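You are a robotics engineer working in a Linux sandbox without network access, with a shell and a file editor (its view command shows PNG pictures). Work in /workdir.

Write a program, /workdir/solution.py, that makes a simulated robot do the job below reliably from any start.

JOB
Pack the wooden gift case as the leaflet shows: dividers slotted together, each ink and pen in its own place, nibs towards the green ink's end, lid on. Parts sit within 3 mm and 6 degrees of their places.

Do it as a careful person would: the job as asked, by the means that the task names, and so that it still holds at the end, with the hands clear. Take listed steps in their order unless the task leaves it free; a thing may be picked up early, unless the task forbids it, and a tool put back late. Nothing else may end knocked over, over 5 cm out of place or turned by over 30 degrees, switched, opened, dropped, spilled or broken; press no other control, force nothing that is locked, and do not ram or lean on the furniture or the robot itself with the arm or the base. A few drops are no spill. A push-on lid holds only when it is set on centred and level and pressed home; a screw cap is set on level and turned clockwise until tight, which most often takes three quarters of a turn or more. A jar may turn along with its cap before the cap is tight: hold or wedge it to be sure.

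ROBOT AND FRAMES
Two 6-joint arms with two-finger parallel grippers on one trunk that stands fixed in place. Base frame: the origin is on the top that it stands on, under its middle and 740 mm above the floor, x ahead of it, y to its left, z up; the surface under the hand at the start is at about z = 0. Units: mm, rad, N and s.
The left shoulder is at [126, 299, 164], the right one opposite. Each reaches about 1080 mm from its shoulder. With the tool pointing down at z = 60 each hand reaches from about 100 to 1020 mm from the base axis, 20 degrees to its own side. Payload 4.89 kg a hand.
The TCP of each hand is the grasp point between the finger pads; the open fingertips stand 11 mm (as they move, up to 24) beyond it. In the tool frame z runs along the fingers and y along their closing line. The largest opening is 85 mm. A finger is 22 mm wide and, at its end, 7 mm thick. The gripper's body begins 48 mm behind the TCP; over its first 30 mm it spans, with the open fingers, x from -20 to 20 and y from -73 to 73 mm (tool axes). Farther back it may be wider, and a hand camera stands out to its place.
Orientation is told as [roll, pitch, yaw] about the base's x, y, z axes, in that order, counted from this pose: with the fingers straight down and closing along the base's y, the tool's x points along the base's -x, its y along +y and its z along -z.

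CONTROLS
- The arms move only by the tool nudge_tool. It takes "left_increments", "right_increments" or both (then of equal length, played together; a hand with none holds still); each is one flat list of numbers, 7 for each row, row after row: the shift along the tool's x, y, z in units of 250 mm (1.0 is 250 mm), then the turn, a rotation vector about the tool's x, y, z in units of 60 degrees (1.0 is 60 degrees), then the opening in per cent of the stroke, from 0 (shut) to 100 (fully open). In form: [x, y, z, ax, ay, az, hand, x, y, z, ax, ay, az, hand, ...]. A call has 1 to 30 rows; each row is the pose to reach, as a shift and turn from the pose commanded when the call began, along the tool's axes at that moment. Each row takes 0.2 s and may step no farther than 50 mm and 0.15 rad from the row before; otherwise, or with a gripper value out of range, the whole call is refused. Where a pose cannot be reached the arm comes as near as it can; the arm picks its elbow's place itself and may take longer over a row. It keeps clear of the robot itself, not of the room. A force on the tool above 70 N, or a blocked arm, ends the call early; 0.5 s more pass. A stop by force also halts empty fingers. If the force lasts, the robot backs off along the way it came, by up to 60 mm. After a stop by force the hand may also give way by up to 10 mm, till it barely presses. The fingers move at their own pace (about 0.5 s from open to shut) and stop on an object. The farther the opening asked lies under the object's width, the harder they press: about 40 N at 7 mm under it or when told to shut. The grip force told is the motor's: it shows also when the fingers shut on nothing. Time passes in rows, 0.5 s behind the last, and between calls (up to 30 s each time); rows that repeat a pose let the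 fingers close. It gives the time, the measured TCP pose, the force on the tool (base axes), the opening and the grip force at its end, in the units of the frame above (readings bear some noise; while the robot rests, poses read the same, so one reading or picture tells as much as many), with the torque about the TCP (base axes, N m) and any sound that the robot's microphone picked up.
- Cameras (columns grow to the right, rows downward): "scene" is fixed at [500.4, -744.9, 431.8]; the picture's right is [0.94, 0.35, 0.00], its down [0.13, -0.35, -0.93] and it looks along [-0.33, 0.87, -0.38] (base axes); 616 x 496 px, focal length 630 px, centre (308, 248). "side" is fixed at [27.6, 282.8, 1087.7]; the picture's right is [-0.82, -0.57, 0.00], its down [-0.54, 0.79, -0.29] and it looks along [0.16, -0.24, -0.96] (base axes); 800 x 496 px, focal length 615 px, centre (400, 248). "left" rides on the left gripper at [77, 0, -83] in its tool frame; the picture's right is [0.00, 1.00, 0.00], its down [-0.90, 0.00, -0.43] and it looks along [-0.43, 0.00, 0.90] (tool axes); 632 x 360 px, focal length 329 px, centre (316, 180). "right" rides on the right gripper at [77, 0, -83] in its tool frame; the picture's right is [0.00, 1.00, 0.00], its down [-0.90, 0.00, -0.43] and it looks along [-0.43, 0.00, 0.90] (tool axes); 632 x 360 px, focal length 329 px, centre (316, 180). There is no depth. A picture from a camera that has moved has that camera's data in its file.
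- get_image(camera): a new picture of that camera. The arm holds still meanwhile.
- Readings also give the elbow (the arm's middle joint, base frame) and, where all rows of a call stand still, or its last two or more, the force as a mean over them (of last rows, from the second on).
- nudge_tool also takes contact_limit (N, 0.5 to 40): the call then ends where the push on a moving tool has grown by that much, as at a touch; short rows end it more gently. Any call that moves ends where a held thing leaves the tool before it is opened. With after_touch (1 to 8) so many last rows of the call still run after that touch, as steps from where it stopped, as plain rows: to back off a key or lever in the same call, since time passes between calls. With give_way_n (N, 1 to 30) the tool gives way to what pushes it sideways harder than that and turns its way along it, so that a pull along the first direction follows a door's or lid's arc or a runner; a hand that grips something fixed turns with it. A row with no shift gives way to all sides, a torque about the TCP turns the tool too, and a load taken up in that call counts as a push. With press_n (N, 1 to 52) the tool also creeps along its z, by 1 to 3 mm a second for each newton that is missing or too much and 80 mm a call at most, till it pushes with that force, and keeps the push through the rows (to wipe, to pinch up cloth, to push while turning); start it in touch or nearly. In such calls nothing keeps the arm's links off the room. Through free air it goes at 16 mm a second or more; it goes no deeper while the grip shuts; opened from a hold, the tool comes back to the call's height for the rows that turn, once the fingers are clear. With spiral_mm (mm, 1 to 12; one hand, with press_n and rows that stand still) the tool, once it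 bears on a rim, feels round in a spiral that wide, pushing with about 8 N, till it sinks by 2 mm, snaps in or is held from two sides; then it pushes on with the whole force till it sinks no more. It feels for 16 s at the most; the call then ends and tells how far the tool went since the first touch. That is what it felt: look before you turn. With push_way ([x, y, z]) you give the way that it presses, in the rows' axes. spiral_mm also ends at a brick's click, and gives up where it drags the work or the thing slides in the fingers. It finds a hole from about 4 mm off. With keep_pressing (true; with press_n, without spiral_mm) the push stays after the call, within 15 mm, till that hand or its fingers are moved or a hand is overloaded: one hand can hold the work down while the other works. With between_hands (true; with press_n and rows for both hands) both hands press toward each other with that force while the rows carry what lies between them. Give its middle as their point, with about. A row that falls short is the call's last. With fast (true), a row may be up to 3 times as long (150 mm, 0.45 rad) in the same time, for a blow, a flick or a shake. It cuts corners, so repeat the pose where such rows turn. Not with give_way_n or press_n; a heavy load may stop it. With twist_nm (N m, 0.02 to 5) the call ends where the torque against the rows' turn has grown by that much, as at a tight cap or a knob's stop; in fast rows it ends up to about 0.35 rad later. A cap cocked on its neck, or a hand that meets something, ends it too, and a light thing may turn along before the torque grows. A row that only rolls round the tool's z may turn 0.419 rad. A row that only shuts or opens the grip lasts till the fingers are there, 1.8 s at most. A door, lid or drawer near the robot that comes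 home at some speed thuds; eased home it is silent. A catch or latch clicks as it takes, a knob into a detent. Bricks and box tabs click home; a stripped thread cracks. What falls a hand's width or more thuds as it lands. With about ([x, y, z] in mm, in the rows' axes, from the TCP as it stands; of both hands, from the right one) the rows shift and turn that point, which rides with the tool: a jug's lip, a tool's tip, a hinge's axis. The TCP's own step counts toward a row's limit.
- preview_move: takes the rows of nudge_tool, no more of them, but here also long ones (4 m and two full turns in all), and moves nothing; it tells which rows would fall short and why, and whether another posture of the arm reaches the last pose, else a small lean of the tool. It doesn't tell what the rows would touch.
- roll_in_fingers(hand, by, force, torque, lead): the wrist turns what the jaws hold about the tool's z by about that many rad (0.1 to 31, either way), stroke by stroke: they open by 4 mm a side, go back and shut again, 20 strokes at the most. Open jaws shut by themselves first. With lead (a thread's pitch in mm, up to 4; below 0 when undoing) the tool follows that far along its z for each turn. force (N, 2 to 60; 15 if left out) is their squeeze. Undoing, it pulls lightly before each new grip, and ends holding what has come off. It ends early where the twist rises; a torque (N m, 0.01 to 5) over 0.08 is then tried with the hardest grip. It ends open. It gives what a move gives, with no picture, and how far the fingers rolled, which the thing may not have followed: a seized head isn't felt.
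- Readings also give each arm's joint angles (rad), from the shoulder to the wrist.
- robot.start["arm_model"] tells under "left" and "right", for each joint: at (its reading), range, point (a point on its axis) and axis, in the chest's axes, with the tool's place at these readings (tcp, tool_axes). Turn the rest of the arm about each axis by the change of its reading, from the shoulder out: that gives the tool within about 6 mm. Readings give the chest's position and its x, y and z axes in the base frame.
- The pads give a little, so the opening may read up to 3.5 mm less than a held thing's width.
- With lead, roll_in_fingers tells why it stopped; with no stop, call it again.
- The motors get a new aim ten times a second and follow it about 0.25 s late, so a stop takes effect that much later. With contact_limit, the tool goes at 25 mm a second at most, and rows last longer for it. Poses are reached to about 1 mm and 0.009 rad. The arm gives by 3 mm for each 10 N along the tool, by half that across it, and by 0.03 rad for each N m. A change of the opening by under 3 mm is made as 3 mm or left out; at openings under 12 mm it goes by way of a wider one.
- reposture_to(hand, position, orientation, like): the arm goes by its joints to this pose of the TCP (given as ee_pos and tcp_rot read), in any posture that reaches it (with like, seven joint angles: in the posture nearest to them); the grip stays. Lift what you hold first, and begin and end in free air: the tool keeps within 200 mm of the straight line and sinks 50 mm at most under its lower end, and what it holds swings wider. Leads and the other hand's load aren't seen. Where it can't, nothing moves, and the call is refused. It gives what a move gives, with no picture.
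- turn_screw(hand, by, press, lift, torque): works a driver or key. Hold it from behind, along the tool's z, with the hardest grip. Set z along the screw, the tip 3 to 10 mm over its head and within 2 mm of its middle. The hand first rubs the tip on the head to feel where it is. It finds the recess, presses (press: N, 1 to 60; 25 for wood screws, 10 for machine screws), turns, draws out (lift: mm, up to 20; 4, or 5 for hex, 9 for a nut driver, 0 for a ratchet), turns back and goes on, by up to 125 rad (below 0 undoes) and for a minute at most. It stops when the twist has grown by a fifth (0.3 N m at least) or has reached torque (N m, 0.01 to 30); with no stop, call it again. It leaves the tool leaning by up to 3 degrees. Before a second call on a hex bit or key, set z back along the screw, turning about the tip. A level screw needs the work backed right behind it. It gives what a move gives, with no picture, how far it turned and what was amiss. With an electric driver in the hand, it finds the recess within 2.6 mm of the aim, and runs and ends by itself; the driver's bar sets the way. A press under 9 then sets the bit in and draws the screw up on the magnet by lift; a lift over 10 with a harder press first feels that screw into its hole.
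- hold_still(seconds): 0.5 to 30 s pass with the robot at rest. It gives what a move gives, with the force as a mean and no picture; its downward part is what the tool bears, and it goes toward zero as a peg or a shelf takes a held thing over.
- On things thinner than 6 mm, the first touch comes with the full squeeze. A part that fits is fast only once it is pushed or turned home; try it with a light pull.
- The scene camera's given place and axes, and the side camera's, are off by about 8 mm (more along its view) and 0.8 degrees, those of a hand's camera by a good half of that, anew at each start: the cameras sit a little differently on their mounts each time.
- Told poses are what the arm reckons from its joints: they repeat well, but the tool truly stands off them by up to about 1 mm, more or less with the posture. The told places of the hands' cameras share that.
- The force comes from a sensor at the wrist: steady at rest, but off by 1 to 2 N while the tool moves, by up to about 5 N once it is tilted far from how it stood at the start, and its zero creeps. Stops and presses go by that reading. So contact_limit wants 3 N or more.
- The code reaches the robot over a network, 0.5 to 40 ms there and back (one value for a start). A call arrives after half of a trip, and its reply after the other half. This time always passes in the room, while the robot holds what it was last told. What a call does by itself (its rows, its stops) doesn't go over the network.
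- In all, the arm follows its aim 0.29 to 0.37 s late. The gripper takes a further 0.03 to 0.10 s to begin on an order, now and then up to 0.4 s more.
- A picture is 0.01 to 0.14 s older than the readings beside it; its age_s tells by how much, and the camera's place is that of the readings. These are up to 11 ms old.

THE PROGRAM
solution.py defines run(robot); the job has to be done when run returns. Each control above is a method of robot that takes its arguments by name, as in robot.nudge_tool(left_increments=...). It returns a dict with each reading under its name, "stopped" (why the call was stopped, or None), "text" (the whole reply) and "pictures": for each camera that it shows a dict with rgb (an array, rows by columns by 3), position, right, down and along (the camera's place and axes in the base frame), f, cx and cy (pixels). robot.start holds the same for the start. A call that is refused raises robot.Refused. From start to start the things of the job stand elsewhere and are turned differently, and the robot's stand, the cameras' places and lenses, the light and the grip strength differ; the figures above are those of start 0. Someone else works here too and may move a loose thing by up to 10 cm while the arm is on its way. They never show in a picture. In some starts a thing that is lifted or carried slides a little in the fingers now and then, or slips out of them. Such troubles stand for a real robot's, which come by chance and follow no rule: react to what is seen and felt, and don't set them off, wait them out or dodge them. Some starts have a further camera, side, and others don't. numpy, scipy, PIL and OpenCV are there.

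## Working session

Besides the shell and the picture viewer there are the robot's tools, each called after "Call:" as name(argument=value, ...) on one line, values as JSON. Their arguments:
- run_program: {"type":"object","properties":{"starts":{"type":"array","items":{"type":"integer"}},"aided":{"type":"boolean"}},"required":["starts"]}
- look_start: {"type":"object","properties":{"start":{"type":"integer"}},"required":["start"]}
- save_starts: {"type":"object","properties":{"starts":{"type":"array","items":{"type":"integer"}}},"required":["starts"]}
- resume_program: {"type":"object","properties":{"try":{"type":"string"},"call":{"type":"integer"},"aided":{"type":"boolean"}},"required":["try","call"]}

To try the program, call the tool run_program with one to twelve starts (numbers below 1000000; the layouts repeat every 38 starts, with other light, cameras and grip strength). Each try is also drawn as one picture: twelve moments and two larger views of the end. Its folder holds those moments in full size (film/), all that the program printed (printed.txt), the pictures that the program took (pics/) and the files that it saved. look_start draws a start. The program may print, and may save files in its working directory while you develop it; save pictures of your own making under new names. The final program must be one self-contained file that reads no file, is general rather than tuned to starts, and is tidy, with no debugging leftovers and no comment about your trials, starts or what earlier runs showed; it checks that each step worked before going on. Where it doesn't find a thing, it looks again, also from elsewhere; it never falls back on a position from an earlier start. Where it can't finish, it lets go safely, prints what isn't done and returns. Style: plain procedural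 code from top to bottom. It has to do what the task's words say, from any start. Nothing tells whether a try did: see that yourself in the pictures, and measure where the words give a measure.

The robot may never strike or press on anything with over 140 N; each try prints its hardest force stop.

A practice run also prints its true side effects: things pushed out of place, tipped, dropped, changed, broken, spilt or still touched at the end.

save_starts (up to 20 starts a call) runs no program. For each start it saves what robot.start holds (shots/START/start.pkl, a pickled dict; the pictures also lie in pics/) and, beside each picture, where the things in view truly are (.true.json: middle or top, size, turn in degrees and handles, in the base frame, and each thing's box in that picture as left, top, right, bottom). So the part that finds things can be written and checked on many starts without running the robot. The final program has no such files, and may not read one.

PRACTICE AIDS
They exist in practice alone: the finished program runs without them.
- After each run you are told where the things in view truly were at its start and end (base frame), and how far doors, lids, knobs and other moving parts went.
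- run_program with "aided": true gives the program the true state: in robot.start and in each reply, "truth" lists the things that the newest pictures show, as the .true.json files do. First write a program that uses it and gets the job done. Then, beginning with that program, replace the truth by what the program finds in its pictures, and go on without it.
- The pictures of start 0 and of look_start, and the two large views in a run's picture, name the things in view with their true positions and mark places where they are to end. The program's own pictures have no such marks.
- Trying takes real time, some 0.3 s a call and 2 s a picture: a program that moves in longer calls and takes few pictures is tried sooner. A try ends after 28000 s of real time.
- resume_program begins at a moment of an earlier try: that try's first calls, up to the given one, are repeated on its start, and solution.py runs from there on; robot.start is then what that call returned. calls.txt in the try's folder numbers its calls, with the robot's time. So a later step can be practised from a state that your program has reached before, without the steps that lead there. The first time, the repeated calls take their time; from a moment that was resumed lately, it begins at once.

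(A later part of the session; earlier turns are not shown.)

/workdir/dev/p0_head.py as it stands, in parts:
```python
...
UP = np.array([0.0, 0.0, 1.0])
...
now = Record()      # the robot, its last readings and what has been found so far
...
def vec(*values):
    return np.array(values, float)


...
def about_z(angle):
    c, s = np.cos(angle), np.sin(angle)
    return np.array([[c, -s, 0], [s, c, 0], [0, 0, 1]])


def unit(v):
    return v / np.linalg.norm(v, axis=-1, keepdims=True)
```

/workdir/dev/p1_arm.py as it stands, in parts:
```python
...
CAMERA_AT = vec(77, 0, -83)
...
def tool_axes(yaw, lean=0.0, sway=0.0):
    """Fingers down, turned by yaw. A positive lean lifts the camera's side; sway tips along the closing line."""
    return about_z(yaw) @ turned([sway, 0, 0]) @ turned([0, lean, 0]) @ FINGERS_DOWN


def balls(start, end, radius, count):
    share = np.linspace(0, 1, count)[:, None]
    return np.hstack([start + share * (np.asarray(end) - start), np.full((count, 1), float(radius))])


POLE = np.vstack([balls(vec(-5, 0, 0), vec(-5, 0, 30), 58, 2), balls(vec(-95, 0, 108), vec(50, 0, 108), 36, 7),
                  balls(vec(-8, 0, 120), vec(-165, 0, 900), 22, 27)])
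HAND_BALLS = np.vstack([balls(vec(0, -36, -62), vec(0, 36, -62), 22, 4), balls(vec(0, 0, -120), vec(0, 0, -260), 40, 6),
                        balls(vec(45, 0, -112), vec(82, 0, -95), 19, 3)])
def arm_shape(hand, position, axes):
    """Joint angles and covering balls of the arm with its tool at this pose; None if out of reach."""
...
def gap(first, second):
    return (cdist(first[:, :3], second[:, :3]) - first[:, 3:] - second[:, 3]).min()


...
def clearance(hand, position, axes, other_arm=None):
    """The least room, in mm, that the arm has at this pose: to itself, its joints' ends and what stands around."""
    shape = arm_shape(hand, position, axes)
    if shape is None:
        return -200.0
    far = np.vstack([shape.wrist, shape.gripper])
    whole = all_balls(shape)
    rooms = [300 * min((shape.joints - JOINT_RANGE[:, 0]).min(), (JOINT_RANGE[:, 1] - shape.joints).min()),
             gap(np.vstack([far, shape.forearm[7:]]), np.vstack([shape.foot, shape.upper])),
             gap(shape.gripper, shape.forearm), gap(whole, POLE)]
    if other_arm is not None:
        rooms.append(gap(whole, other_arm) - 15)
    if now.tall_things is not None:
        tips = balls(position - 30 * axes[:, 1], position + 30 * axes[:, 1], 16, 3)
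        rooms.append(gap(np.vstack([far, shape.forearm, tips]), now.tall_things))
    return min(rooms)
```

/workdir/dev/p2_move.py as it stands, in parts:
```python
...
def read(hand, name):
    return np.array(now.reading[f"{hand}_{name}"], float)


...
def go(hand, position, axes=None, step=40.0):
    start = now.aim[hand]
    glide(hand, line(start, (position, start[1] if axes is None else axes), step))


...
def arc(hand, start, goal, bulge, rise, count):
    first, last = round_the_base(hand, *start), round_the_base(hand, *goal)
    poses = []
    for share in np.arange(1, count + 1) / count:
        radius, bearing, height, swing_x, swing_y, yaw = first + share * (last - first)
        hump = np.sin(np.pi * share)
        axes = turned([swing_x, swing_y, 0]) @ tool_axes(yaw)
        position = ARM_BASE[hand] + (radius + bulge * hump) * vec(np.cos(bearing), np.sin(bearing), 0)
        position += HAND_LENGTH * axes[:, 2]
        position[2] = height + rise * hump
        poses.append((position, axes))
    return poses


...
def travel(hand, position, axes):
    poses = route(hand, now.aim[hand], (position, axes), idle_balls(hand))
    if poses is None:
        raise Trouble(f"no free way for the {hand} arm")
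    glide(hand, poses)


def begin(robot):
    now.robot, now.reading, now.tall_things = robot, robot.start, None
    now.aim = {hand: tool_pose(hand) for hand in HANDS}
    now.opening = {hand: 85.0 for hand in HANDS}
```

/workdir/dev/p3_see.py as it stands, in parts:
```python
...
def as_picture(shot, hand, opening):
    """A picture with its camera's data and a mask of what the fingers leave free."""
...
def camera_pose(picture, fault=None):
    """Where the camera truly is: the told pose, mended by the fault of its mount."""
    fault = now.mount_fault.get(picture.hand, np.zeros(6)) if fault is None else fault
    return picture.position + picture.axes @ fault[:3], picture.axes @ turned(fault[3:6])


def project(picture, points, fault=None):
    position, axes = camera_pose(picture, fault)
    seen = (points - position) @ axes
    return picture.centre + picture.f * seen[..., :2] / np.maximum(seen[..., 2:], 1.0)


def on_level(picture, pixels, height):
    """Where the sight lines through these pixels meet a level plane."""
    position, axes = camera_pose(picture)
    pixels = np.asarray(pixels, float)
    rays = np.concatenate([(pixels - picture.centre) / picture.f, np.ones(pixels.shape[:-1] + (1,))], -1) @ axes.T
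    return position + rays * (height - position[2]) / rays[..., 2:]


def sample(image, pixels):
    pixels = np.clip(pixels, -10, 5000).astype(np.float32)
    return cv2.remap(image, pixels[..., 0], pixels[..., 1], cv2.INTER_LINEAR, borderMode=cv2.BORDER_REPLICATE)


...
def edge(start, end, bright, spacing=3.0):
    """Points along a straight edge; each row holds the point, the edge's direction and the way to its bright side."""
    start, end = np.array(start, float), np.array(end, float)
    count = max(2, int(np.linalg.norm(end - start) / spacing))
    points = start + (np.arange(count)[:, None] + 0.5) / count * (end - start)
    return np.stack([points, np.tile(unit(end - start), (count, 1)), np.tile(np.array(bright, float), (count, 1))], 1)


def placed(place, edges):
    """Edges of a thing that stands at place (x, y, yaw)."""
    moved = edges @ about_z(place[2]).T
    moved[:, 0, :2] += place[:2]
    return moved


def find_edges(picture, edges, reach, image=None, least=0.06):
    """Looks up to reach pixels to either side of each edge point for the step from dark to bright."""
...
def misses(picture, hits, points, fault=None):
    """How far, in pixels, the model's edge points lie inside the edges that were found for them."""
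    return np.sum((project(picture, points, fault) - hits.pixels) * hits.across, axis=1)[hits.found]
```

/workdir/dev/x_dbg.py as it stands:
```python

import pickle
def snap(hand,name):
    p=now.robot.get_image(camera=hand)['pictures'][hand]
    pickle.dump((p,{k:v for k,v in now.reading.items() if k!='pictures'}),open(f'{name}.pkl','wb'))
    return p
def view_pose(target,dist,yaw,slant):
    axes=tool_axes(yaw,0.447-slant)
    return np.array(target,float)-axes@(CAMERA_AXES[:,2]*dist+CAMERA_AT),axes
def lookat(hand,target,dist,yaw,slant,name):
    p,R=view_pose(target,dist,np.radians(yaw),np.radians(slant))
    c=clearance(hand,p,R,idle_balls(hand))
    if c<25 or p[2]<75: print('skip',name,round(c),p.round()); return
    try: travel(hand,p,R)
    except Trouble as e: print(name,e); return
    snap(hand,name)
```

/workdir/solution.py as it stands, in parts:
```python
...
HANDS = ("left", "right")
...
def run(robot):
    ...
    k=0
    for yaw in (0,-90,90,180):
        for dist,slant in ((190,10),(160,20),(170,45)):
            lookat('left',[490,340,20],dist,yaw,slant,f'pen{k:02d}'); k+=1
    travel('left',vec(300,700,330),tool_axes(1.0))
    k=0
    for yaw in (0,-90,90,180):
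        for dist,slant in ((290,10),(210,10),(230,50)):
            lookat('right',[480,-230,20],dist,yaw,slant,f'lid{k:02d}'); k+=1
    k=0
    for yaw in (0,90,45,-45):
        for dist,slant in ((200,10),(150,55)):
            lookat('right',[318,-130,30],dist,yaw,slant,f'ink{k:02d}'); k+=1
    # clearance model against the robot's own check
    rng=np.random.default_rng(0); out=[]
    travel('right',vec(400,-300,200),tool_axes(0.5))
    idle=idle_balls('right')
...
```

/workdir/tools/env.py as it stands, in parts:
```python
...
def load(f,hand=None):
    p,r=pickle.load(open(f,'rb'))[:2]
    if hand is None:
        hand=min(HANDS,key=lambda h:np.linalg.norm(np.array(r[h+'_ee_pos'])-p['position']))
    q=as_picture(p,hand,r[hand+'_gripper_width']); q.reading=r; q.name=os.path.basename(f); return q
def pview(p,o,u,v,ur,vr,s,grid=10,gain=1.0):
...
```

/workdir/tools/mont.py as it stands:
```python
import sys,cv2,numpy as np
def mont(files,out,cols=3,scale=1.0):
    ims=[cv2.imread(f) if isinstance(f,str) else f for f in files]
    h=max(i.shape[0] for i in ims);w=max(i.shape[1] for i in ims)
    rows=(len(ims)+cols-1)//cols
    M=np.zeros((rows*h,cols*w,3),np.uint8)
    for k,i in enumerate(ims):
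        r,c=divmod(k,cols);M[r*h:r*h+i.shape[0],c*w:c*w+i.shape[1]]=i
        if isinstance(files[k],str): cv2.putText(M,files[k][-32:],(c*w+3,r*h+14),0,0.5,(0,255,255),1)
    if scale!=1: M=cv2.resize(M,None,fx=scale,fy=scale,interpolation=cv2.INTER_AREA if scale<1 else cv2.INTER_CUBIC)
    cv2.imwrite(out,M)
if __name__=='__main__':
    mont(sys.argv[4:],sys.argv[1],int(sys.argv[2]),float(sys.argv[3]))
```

View /workdir/view/m.png

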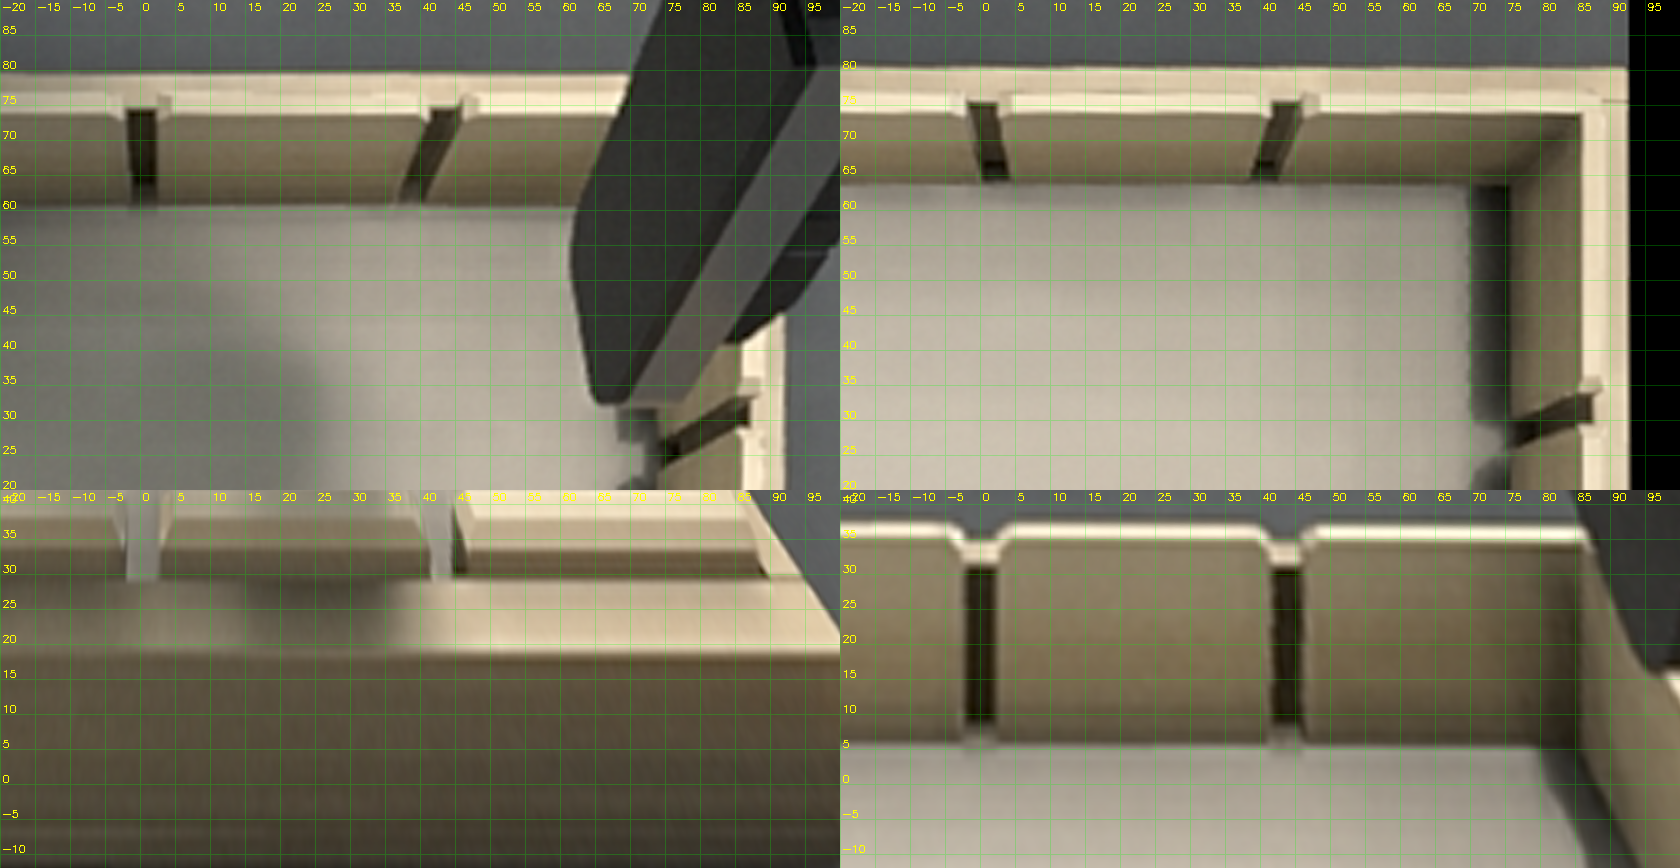

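```bash
cd /workdir && cat > /tmp/t2.py <<'E'
exec(open('/workdir/tools/env.py').read())
x=pickle.load(open('/tmp/x4.pk','rb')); now.mount_fault['left']=x[3:9]
L=lambda n: load(f'runs/005_start4/{n}.pkl')
R=about_z(x[2]); o=vec(x[0],x[1],0)
def edges1d(p,a,b,spread,thr=6):
    t=np.arange(0,np.linalg.norm(b-a),.05); X=a+t[:,None]*unit(b-a)
    prof=np.mean([sample(p.grey,project(p,X+s*spread)[None])[0] for s in np.linspace(-1,1,9)],0)
    from scipy.ndimage import gaussian_filter1d as gf; from scipy.signal import find_peaks
    d=gf(prof,6,order=1)*20
    k,_=find_peaks(abs(d),height=thr,distance=14); return [(t[i],d[i]) for i in k]
def show(name,r,off): print(name,' '.join(f'{t+off:.1f}{"+" if d>0 else "-"}' for t,d in r))
for n in ('case02','case08'):
    p=L(n); s=np.sign((R.T@(camera_pose(p)[0]-o))[1])
    show('long wall',edges1d(p,o+R@vec(-70,-74*s,20),o+R@vec(70,-74*s,20),UP*5,15),-70)
for n in ('case05','case11'):
    p=L(n); s=np.sign((R.T@(camera_pose(p)[0]-o))[0])
    show('short wall',edges1d(p,o+R@vec(-85.6*s,-60,20),o+R@vec(-85.6*s,60,20),UP*5,15),-60)
    show(' z',edges1d(p,o+R@vec(-85.6*s,0,-5),o+R@vec(-85.6*s,0,45),R[:,1]*10,8),-5)
for n in ('case00','case06','case03','case09'):
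    p=L(n)
    show('top x',edges1d(p,o+R@vec(-100,0,35),o+R@vec(100,0,35),R[:,1]*10,14),-100)
    show('top y',edges1d(p,o+R@vec(20,-100,35),o+R@vec(20,100,35),R[:,0]*10,14),-100)
p=L('rack01'); print(camera_pose(p)[0]); 
for xx in (245,285,325): show('notched',edges1d(p,vec(xx,200,33),vec(xx,400,33),vec(1,0,0),10),-100)
show('across',edges1d(p,vec(220,340,33),vec(380,340,33),vec(0,5,0),10),220)
p=L('rack13'); print(camera_pose(p)[0]); 
for xx in (365,405): show('long',edges1d(p,vec(xx,200,33),vec(xx,400,33),vec(1,0,0),10),-100)
show('across',edges1d(p,vec(300,320,33),vec(440,320,33),vec(0,5,0),10),300)
ims=[]
p=L('rack13'); ims.append(pview(p,[243,300,0],[0,-1,0],UP,(-110,110),(-5,45),7,5,1.3)[:0])
p=L('rack00'); 
import itertools
for n in sorted(glob.glob('runs/005_start4/rack*.pkl')): print(n[-10:],camera_pose(load(n))[0].round(),end='; ')
E
python3 /tmp/t2.py
```

```text
long wall -46.3- -41.8+ -2.2- 2.4+ 41.7- 46.1+
long wall -45.9- -41.3+ -1.8- 2.7+ 42.0- 46.6+
short wall -34.1- -29.2+ 29.7- 34.6+
 z 5.7- 35.4+ 37.4-
short wall -34.0- -29.5+ 29.8- 34.2+
 z 1.1- 5.2- 11.0+ 35.2+ 37.1-
top x -93.0+ -89.6+ -76.8- 70.6- 76.9+ 85.8+ 89.2- 92.7-
top y -82.0+ -76.4+ -74.0- 61.4- 74.2+ 77.0- 79.8-
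top x -93.0+ -88.8+ -85.9- 70.9- 76.5+ 85.8+ 89.2- 92.7-
top y -80.1+ -76.5+ -74.0- -61.1+ 71.4- 74.0+ 76.9- 82.1-
top x -91.7+ -89.0+ 74.9- 81.8+ 86.0+ 89.5- 93.9-
top y -81.0+ -76.5+ -74.0- -65.7+ 66.6- 74.0+ 76.7- 81.2-
top x -94.0+ -88.6+ -86.0- -82.0- 65.8- 71.8+ 85.7+ 88.4- 91.8-
top y -81.4+ -76.8+ 65.6- 73.9+ 76.5- 81.0-
[252.31655761 295.57077369 206.01896508]
notched -99.2+ -83.2- -81.3- -78.5+ -23.2- -17.7+ -9.3- -4.3+ 2.8- 7.2+ 15.8- 21.7+ 76.8- 79.0+ 80.7+ 96.9-
notched -99.4+ -83.5- -23.5- -17.8+ -4.4+ 2.7- 7.2+ 21.6+ 80.8+ 96.9-
notched -99.4+ -86.5- -77.5- -66.8+ -23.5- -18.3+ -4.6+ 2.6- 68.0- 79.6+ 88.5+ 96.8-
across 228.6+ 242.3- 243.6+ 247.8- 250.4+ 253.1+ 278.2- 283.6+ 287.7- 314.1- 323.8+ 327.9- 349.8- 363.8+ 367.8-
[351.80719786 295.87468698 206.11164475]
long -99.0+ -90.0+ -49.1- -46.5- -43.6+ -41.9+ -40.4+ -5.1- -3.1- -1.7+ 1.7+ 3.7+ 39.0- 40.5+ 42.1- 45.1+ 88.9- 97.2-
long -99.2+ -90.0+ -49.2- -46.6- -42.1+ -40.5+ -5.1- -3.3- 1.5+ 3.7+ 38.7- 40.3- 45.1+ 47.8+ 88.7- 97.1-
across 327.9- 330.9- 332.2+ 334.8+ 360.0- 363.1+ 367.6- 371.6+ 395.8- 399.8+ 403.4+ 407.4- 417.4- 428.6+
rack00.pkl [242. 297. 264.]; rack01.pkl [252. 296. 206.]; rack03.pkl [282. 343. 265.]; rack04.pkl [282. 332. 206.]; rack06.pkl [288. 255. 265.]; rack07.pkl [288. 266. 206.]; rack08.pkl [288. 148. 148.]; rack12.pkl [342. 295. 264.]; rack13.pkl [352. 296. 206.]; rack15.pkl [383. 343. 265.]; rack16.pkl [382. 332. 205.]; rack17.pkl [382. 451. 148.]; rack18.pkl [388. 255. 265.]; rack19.pkl [388. 266. 205.]; rack20.pkl [389. 147. 148.]; 
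```

```bash
cd /workdir && cat > /tmp/t2.py <<'E'
exec(open('/workdir/tools/env.py').read())
x=pickle.load(open('/tmp/x4.pk','rb')); now.mount_fault['left']=x[3:9]
L=lambda n: load(f'runs/005_start4/{n}.pkl')
for n in sorted(glob.glob('runs/005_start4/pen*.pkl')): print(n[-10:],camera_pose(load(n))[0].round(),end='; ')
c=pview(L('pen01'),[490,340,23],[0,-1,0],[1,0,0],(-100,100),(-45,45),7.5,10,1.3)
d=pview(L('pen02'),[468,340,0],[0,-1,0],UP,(-100,100),(0,45),7.5,10,1.3)
now.mount_fault['left']=np.zeros(6)
q=as_picture(pickle.load(open('runs/003_start0/divB.pkl','rb'))[0],'left',85)
a=pview(q,[273,350,0],[0,-1,0],UP,(-100,100),(0,42),7.5,5,1.9)
b=pview(q,[313,350,0],[0,-1,0],UP,(-100,100),(0,42),7.5,5,1.9)
cv2.imwrite('view/m.png',np.vstack([a,b,c,d]))
E
python3 /tmp/t2.py
```

```text
/pen00.pkl [456. 336. 206.]; /pen01.pkl [436. 336. 170.]; /pen02.pkl [371. 336. 139.]; /pen03.pkl [487. 372. 205.]; /pen04.pkl [487. 394. 169.]; /pen05.pkl [487. 459. 139.]; /pen06.pkl [493. 306. 205.]; /pen07.pkl [493. 285. 170.]; /pen08.pkl [493. 220. 138.]; 
```

View /workdir/view/m.png

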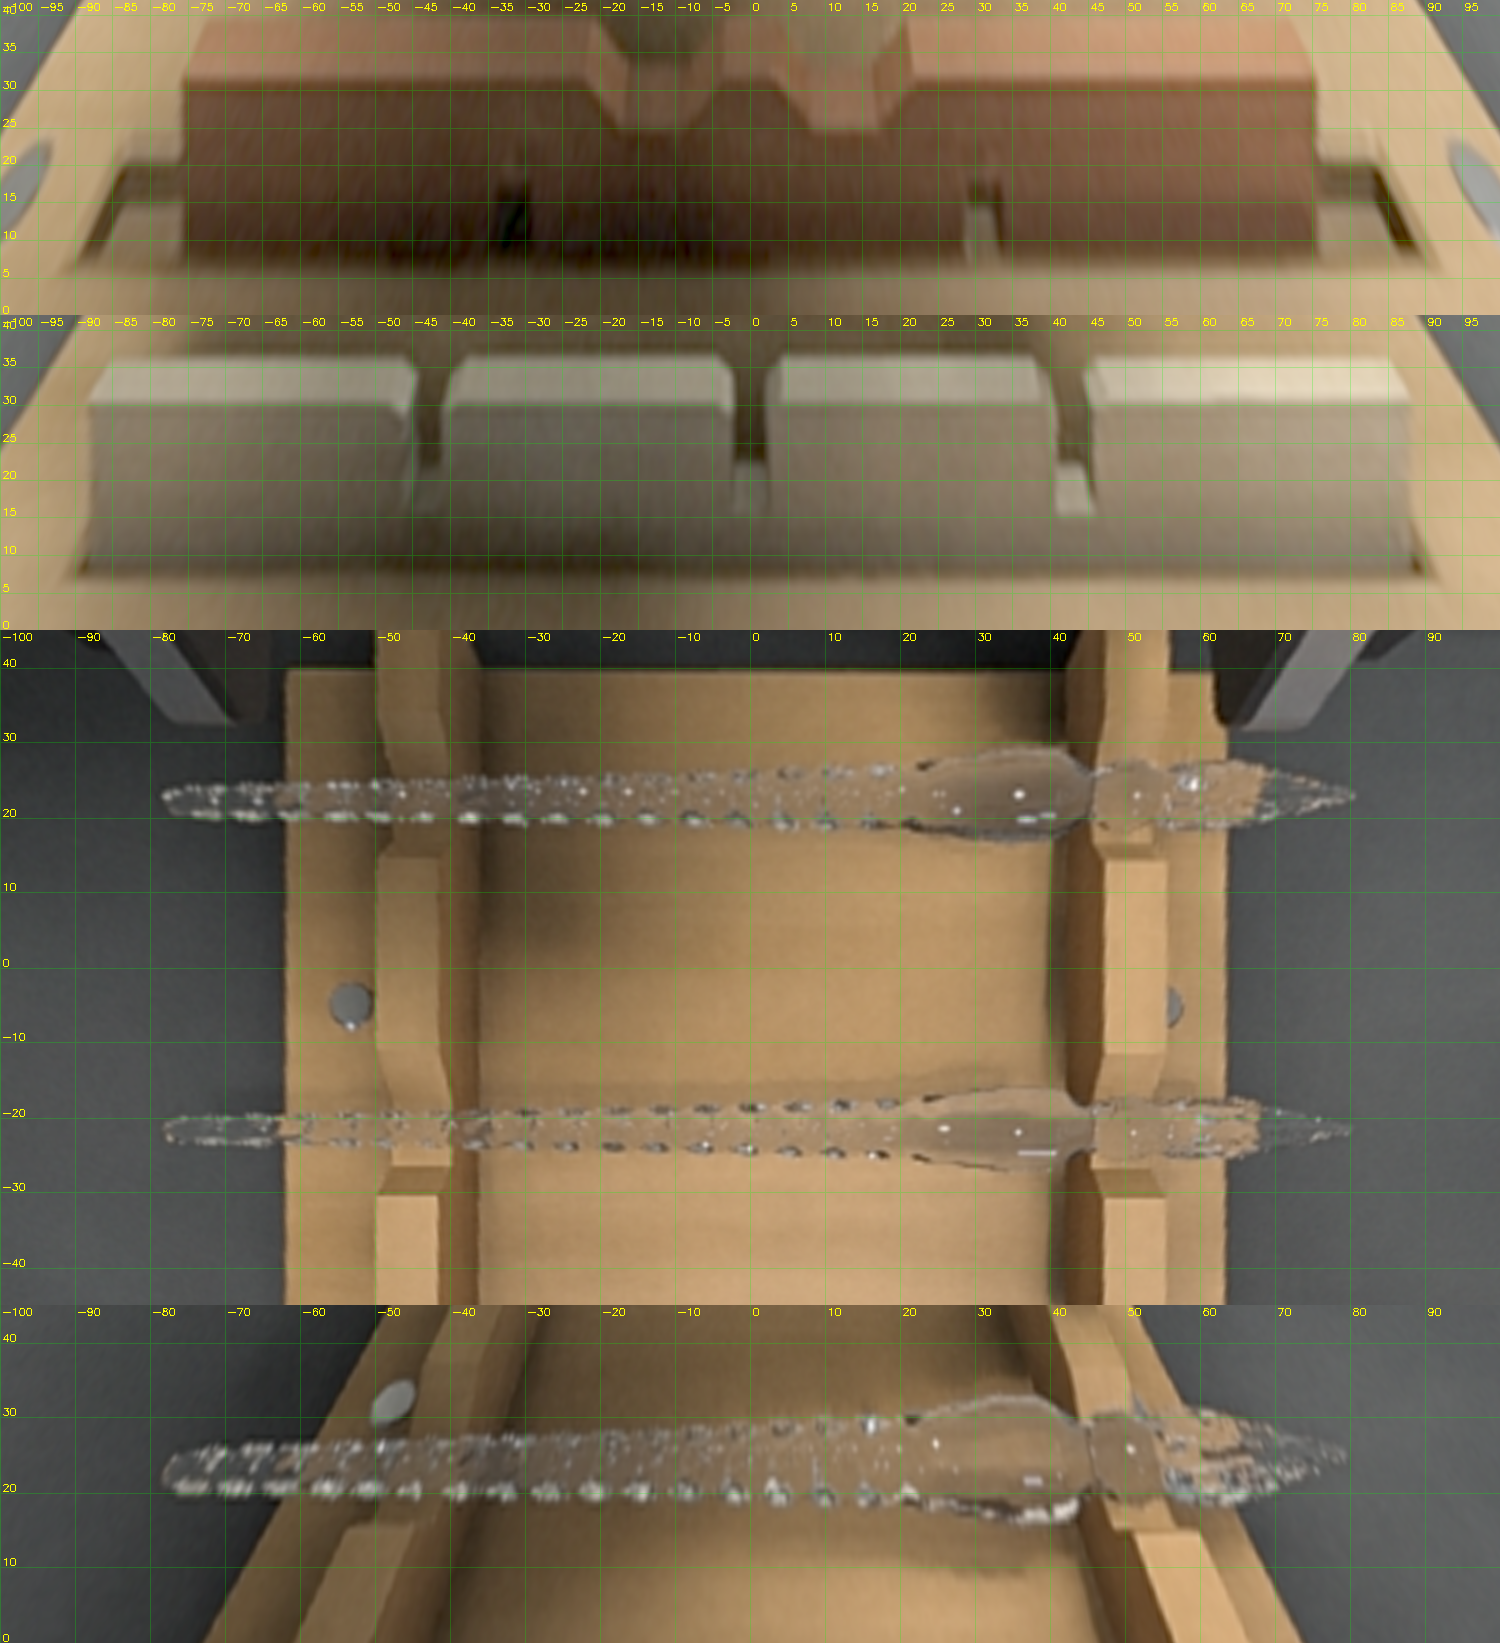

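```bash
cd /workdir && python3 - <<'E'
import cv2,numpy as np
def crop(n,x0,y0,w=240,h=190,s=4):
    a=cv2.imread(f'runs/003_start0/{n}.png')[::-1,::-1][y0:y0+h,x0:x0+w]
    a=(255*(a/a.max())**0.8).astype(np.uint8)
    a=cv2.resize(a,None,fx=s,fy=s,interpolation=cv2.INTER_CUBIC)
    return a
cv2.imwrite('view/m.png',np.hstack([crop('leafE',318,112),crop('leafC',155,140)]))
E
```

```text
(no output)
```

View /workdir/view/m.png

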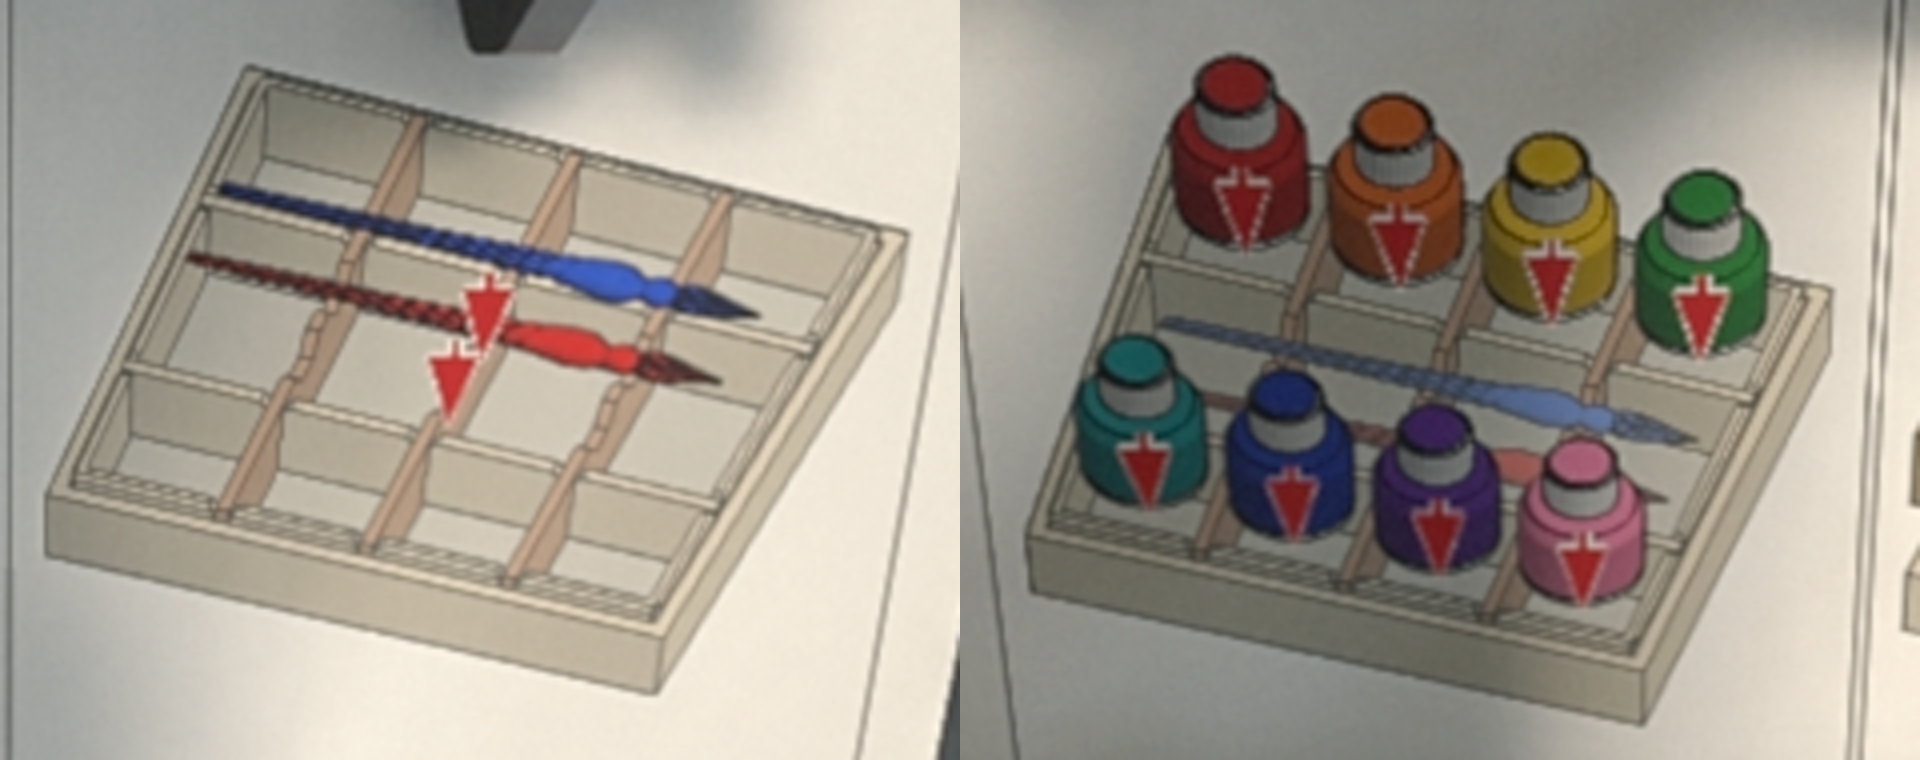

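```bash
cd /workdir && python3 - <<'E'
import numpy as np
from scipy.optimize import least_squares
def fit(P,Q):
    P=np.array(P,float);Q=np.array(Q,float)
    def pr(m,X): 
        h=np.c_[X,np.ones(len(X))]@np.r_[m,1].reshape(3,4).T; return h[:,:2]/h[:,2:]
    A=np.linalg.lstsq(np.c_[P,np.ones(len(P))],Q,rcond=None)[0].T
    s=least_squares(lambda m:np.r_[(pr(m,P)-Q).ravel()],np.r_[A.ravel(),0,0,0],x_scale='jac'); print('res',abs(s.fun).max().round(1))
    return lambda X:pr(s.x,np.array([X],float))[0]
f=fit([(-95,83,29),(95,83,29),(95,-83,29),(-95,-83,29),(-95,-83,0),(95,-83,0),(95,83,0)],[(249,65),(910,233),(662,636),(46,491),(47,554),(657,696),(903,285)])
for y,q in((12.5,(220,188)),(12.5,(761,317)),(-12.5,(187,257)),(-12.5,(722,382))):
    print(least_squares(lambda v:f((v[0],y,v[1]))-q,[0,30]).x.round(1))
f=fit([(95,83,29),(95,-83,29),(-95,-83,29),(-95,-83,0),(95,-83,0),(95,83,0),(-89.5,32,34.5),(89.5,32,34.5)],[(1833,290),(1646,670),(1027,534),(1032,590),(1643,725),(1829,345),(1140,257),(1753,395)])
for y,q in((12.5,(1159,321)),(12.5,(1698,441)),(-12.5,(1669,501))):
    print(least_squares(lambda v:f((v[0],y,v[1]))-q,[0,30]).x.round(1))
E
cat > /tmp/t2.py <<'E'
exec(open('/workdir/tools/env.py').read())
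L=lambda n: load(f'runs/005_start4/{n}.pkl')
P=[L(f'lid{k:02d}') for k in range(9)]
def rect(a,b,z):
    return [edge((a,-b+4,z),(a,b-4,z),(-1,0,0)),edge((-a,-b+4,z),(-a,b-4,z),(1,0,0)),edge((-a+4,b,z),(a-4,b,z),(0,-1,0)),edge((-a+4,-b,z),(a-4,-b,z),(0,1,0))]
E=np.vstack(rect(95,83,32))
c=on_level(P[0],[[631-(866-632),359-(776-720)],[631-(1080-632),359-(797-720)],[631-(1072-632),359-(991-720)],[631-(836-632),359-(964-720)]],32); print(c.round(1))
d=c[1]-c[0]
def model(x):
    e=E.copy(); e[:,0]+=-e[:,2]*np.array([x[0],x[1],0]); e[:,0,2]+=x[2]; return e
x=np.r_[c.mean(0)[:2],np.arctan2(d[1],d[0]),np.zeros(6),0,0,0,0.2]
def vis(p,e):
    v=unit(camera_pose(p)[0]-e[:,0]); s=np.sum(v*e[:,2],1)/v[:,2]
    return (s>-0.02)
for reach in (12,8,4,2,2):
    now.mount_fault['right']=x[3:9]
    e=placed(x[:3],model(x[9:12])); H=[]
    for p in P:
        h=find_edges(p,e,reach); h.found&=vis(p,e); H.append(h)
    def res(x):
        e=placed(x[:3],model(x[9:12]))
        return np.concatenate([misses(p,h,e[:,0],x[3:9])-0.22 for p,h in zip(P,H)]+[x[9:]*.01])
    x=least_squares(res,x,loss='soft_l1',f_scale=max(.2,reach/4),x_scale='jac').x
print(reach,x[:2].round(2),np.degrees(x[2]).round(2),x[3:6].round(2),x[6:9].round(4),'dims',x[9:12].round(2),np.median(abs(res(x))).round(3))
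pickle.dump(x,open('/tmp/x4r.pk','wb'))
R=about_z(x[2]); o=vec(x[0],x[1],0); h=32+x[11]
a=pview(P[1],o+UP*h,R[:,0],R[:,1],(-15,100),(-15,90),4,10,1.3)
p=P[2]; u=unit(np.cross(UP,o-camera_pose(p)[0])); b=pview(p,o,u,UP,(-25,25),(0,80),420/80,5,1.3)
p=L('ink03'); 
def capc(p,guess):
    q=project(p,guess); m=(p.rgb[...,1]>p.rgb[...,0]*1.35)&(p.rgb[...,1]>110)
    n,lab,st,ce=cv2.connectedComponentsWithStats(m.astype(np.uint8)); k=1+np.argmax(st[1:,4]); return on_level(p,ce[k],52)
g=capc(p,vec(239,-146,52)); print(g,capc(L('ink02'),g),capc(L('ink00'),g))
u=unit(np.cross(UP,g-camera_pose(p)[0])); c=pview(p,g*[1,1,0],u,UP,(-25,25),(-20,70),420/90,5,1.3)
d=pview(L('ink02'),g,[1,0,0],[0,1,0],(-25,25),(-25,25),420/50,5,1.0)
cv2.imwrite('view/m.png',np.hstack([i[:420] for i in (a,b,c,d)]))
E
python3 /tmp/t2.py
```

```text
res 4.6
[-78.6  67.9]
[81.9 69.5]
[-79.2  65.9]
[81.2 68.2]
res 2.9
[-79.3  30.6]
[79.7 31.4]
[79.2 30.2]
[[ 590.3 -156.2   32. ]
 [ 570.1 -348.3   32. ]
 [ 402.2 -330.7   32. ]
 [ 423.3 -138.8   32. ]]
2 [ 495.58 -241.69] -96.25 [-0.1   0.32  4.47] [ 0.0029  0.0039 -0.0017] dims [0.1  0.12 1.95] 0.082
[ 239.01650712 -146.82215035   52.        ] [ 239.26092732 -147.31455269   52.        ] [ 318.67275219 -130.85692966   52.        ]
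```

View /workdir/view/m.png

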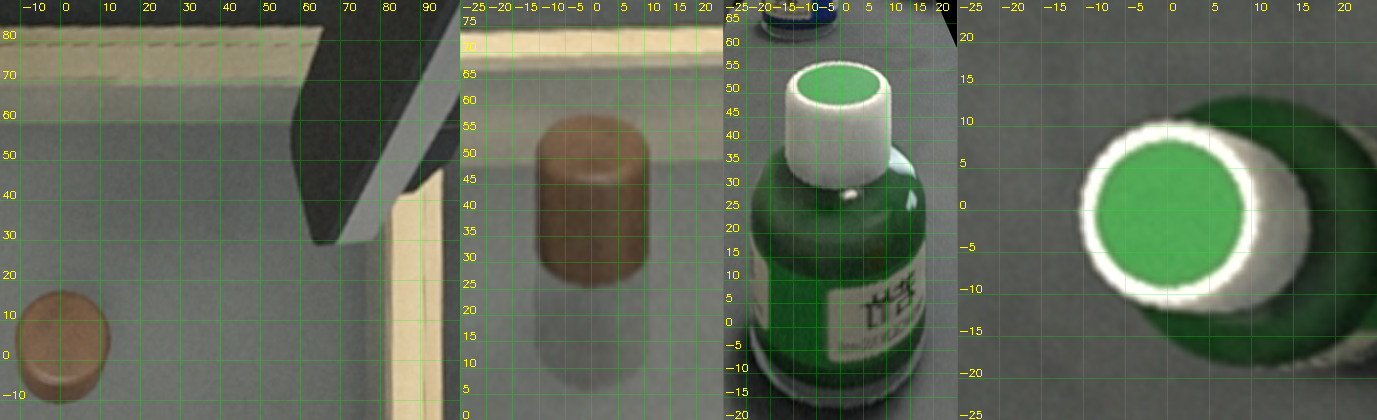

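```bash
cd /workdir
python3 - <<'E'
s=open('dev/p1_arm.py').read()
s=s.replace("HAND_BALLS = np.vstack([balls(vec(0, -36, -62), vec(0, 36, -62), 22, 4),","HAND_BALLS = np.vstack([balls(vec(0, -48, -62), vec(0, 48, -62), 24, 4),")
s=s.replace("np.vstack([shape.foot, shape.upper])),\n             gap(shape.gripper, shape.forearm), gap(whole, POLE)]","np.vstack([shape.foot, shape.upper])) - 26,\n             gap(shape.gripper, shape.forearm) - 22, gap(whole, POLE) - 5, gap(shape.upper, POLE) - 22]")
s=s.replace("gap(whole, other_arm) - 15","gap(whole, other_arm) - 40")
open('dev/p1_arm.py','w').write(s)
s=open('dev/p2_move.py').read()
s=s.replace("now.robot, now.reading, now.tall_things = robot, robot.start, None","now.robot, now.reading, now.tall_things, now.mount_fault = robot, robot.start, None, {}")
open('dev/p2_move.py','w').write(s)
s=open('dev/x_dbg.py').read()
s=s.replace("if c<25 or","if c<5 or").replace("    return p\n","    return now.robot_last\n",1).replace("p=now.robot.get_image(camera=hand)['pictures'][hand]","now.robot_last=now.robot.get_image(camera=hand); p=now.robot_last['pictures'][hand]")
open('dev/x_dbg.py','w').write(s)
E
cat dev/p[0-3]*.py dev/x_dbg.py > solution.py; cat >> solution.py <<'E'
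def over(hand,x,y,lean,name,z=430):
    R=tool_axes(0,lean); travel(hand,vec(x,y,z)-R@CAMERA_AT,R); return snap(hand,name)
def run(robot):
    begin(robot)
    T={}
    def note(r):
        t=r['truth']
        for k in (t['things'] if isinstance(t,dict) else t): T[k['name']]=k
    note(robot.start)
    for h in HANDS: go(h,now.aim[h][0]*[1,1,0]+[0,0,350])
    travel('right',vec(330,-700,350),tool_axes(-.7))
    note(over('left',290,250,.3,'sL0')); note(over('left',250,0,.3,'sL1'))
    c=T['wooden gift case']; cx,cy,_=c['centre']
    def calib(hand):
        h=arm_shape(hand,vec(cx,cy,170),tool_axes(0)).heading
        for k,(dy,dist,sl) in enumerate(((0,270,8),(-90,250,8),(-135,200,3),(0,200,12),(90,250,8),(135,210,15),(45,330,10))):
            lookat(hand,[cx,cy,29],dist,np.degrees(h)+dy,sl,f'c{hand[0]}{k}')
    calib('left')
    b=T['blue gift pen']['centre']; r=T['red gift pen']['centre']; ry=T['long divider']['centre'][1]
    px=(b[0]+r[0])/2
    travel('left',vec(px-60,ry+40,250),tool_axes(0,.2))
    for k,(dist,sl) in enumerate(((230,8),(165,0),(165,15),(170,30))): lookat('left',[px,ry+40,23],dist,0,sl,f'pen{k}')
    lookat('left',[px-165,ry,20],290,0,-5,'rack0')
    travel('left',vec(400,560,350),tool_axes(.6))
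    note(over('right',280,-400,.3,'sR0')); note(over('right',250,-120,.3,'sR1')); note(over('right',200,-120,.6,'sR2')); 
    calib('right')
    travel('right',vec(350,-200,330),tool_axes(0,.3))
    note(over('right',350,-560,.7,'sR3'))
    pickle.dump(T,open('truth.pk','wb'))
E
```

```text
(no output)
```

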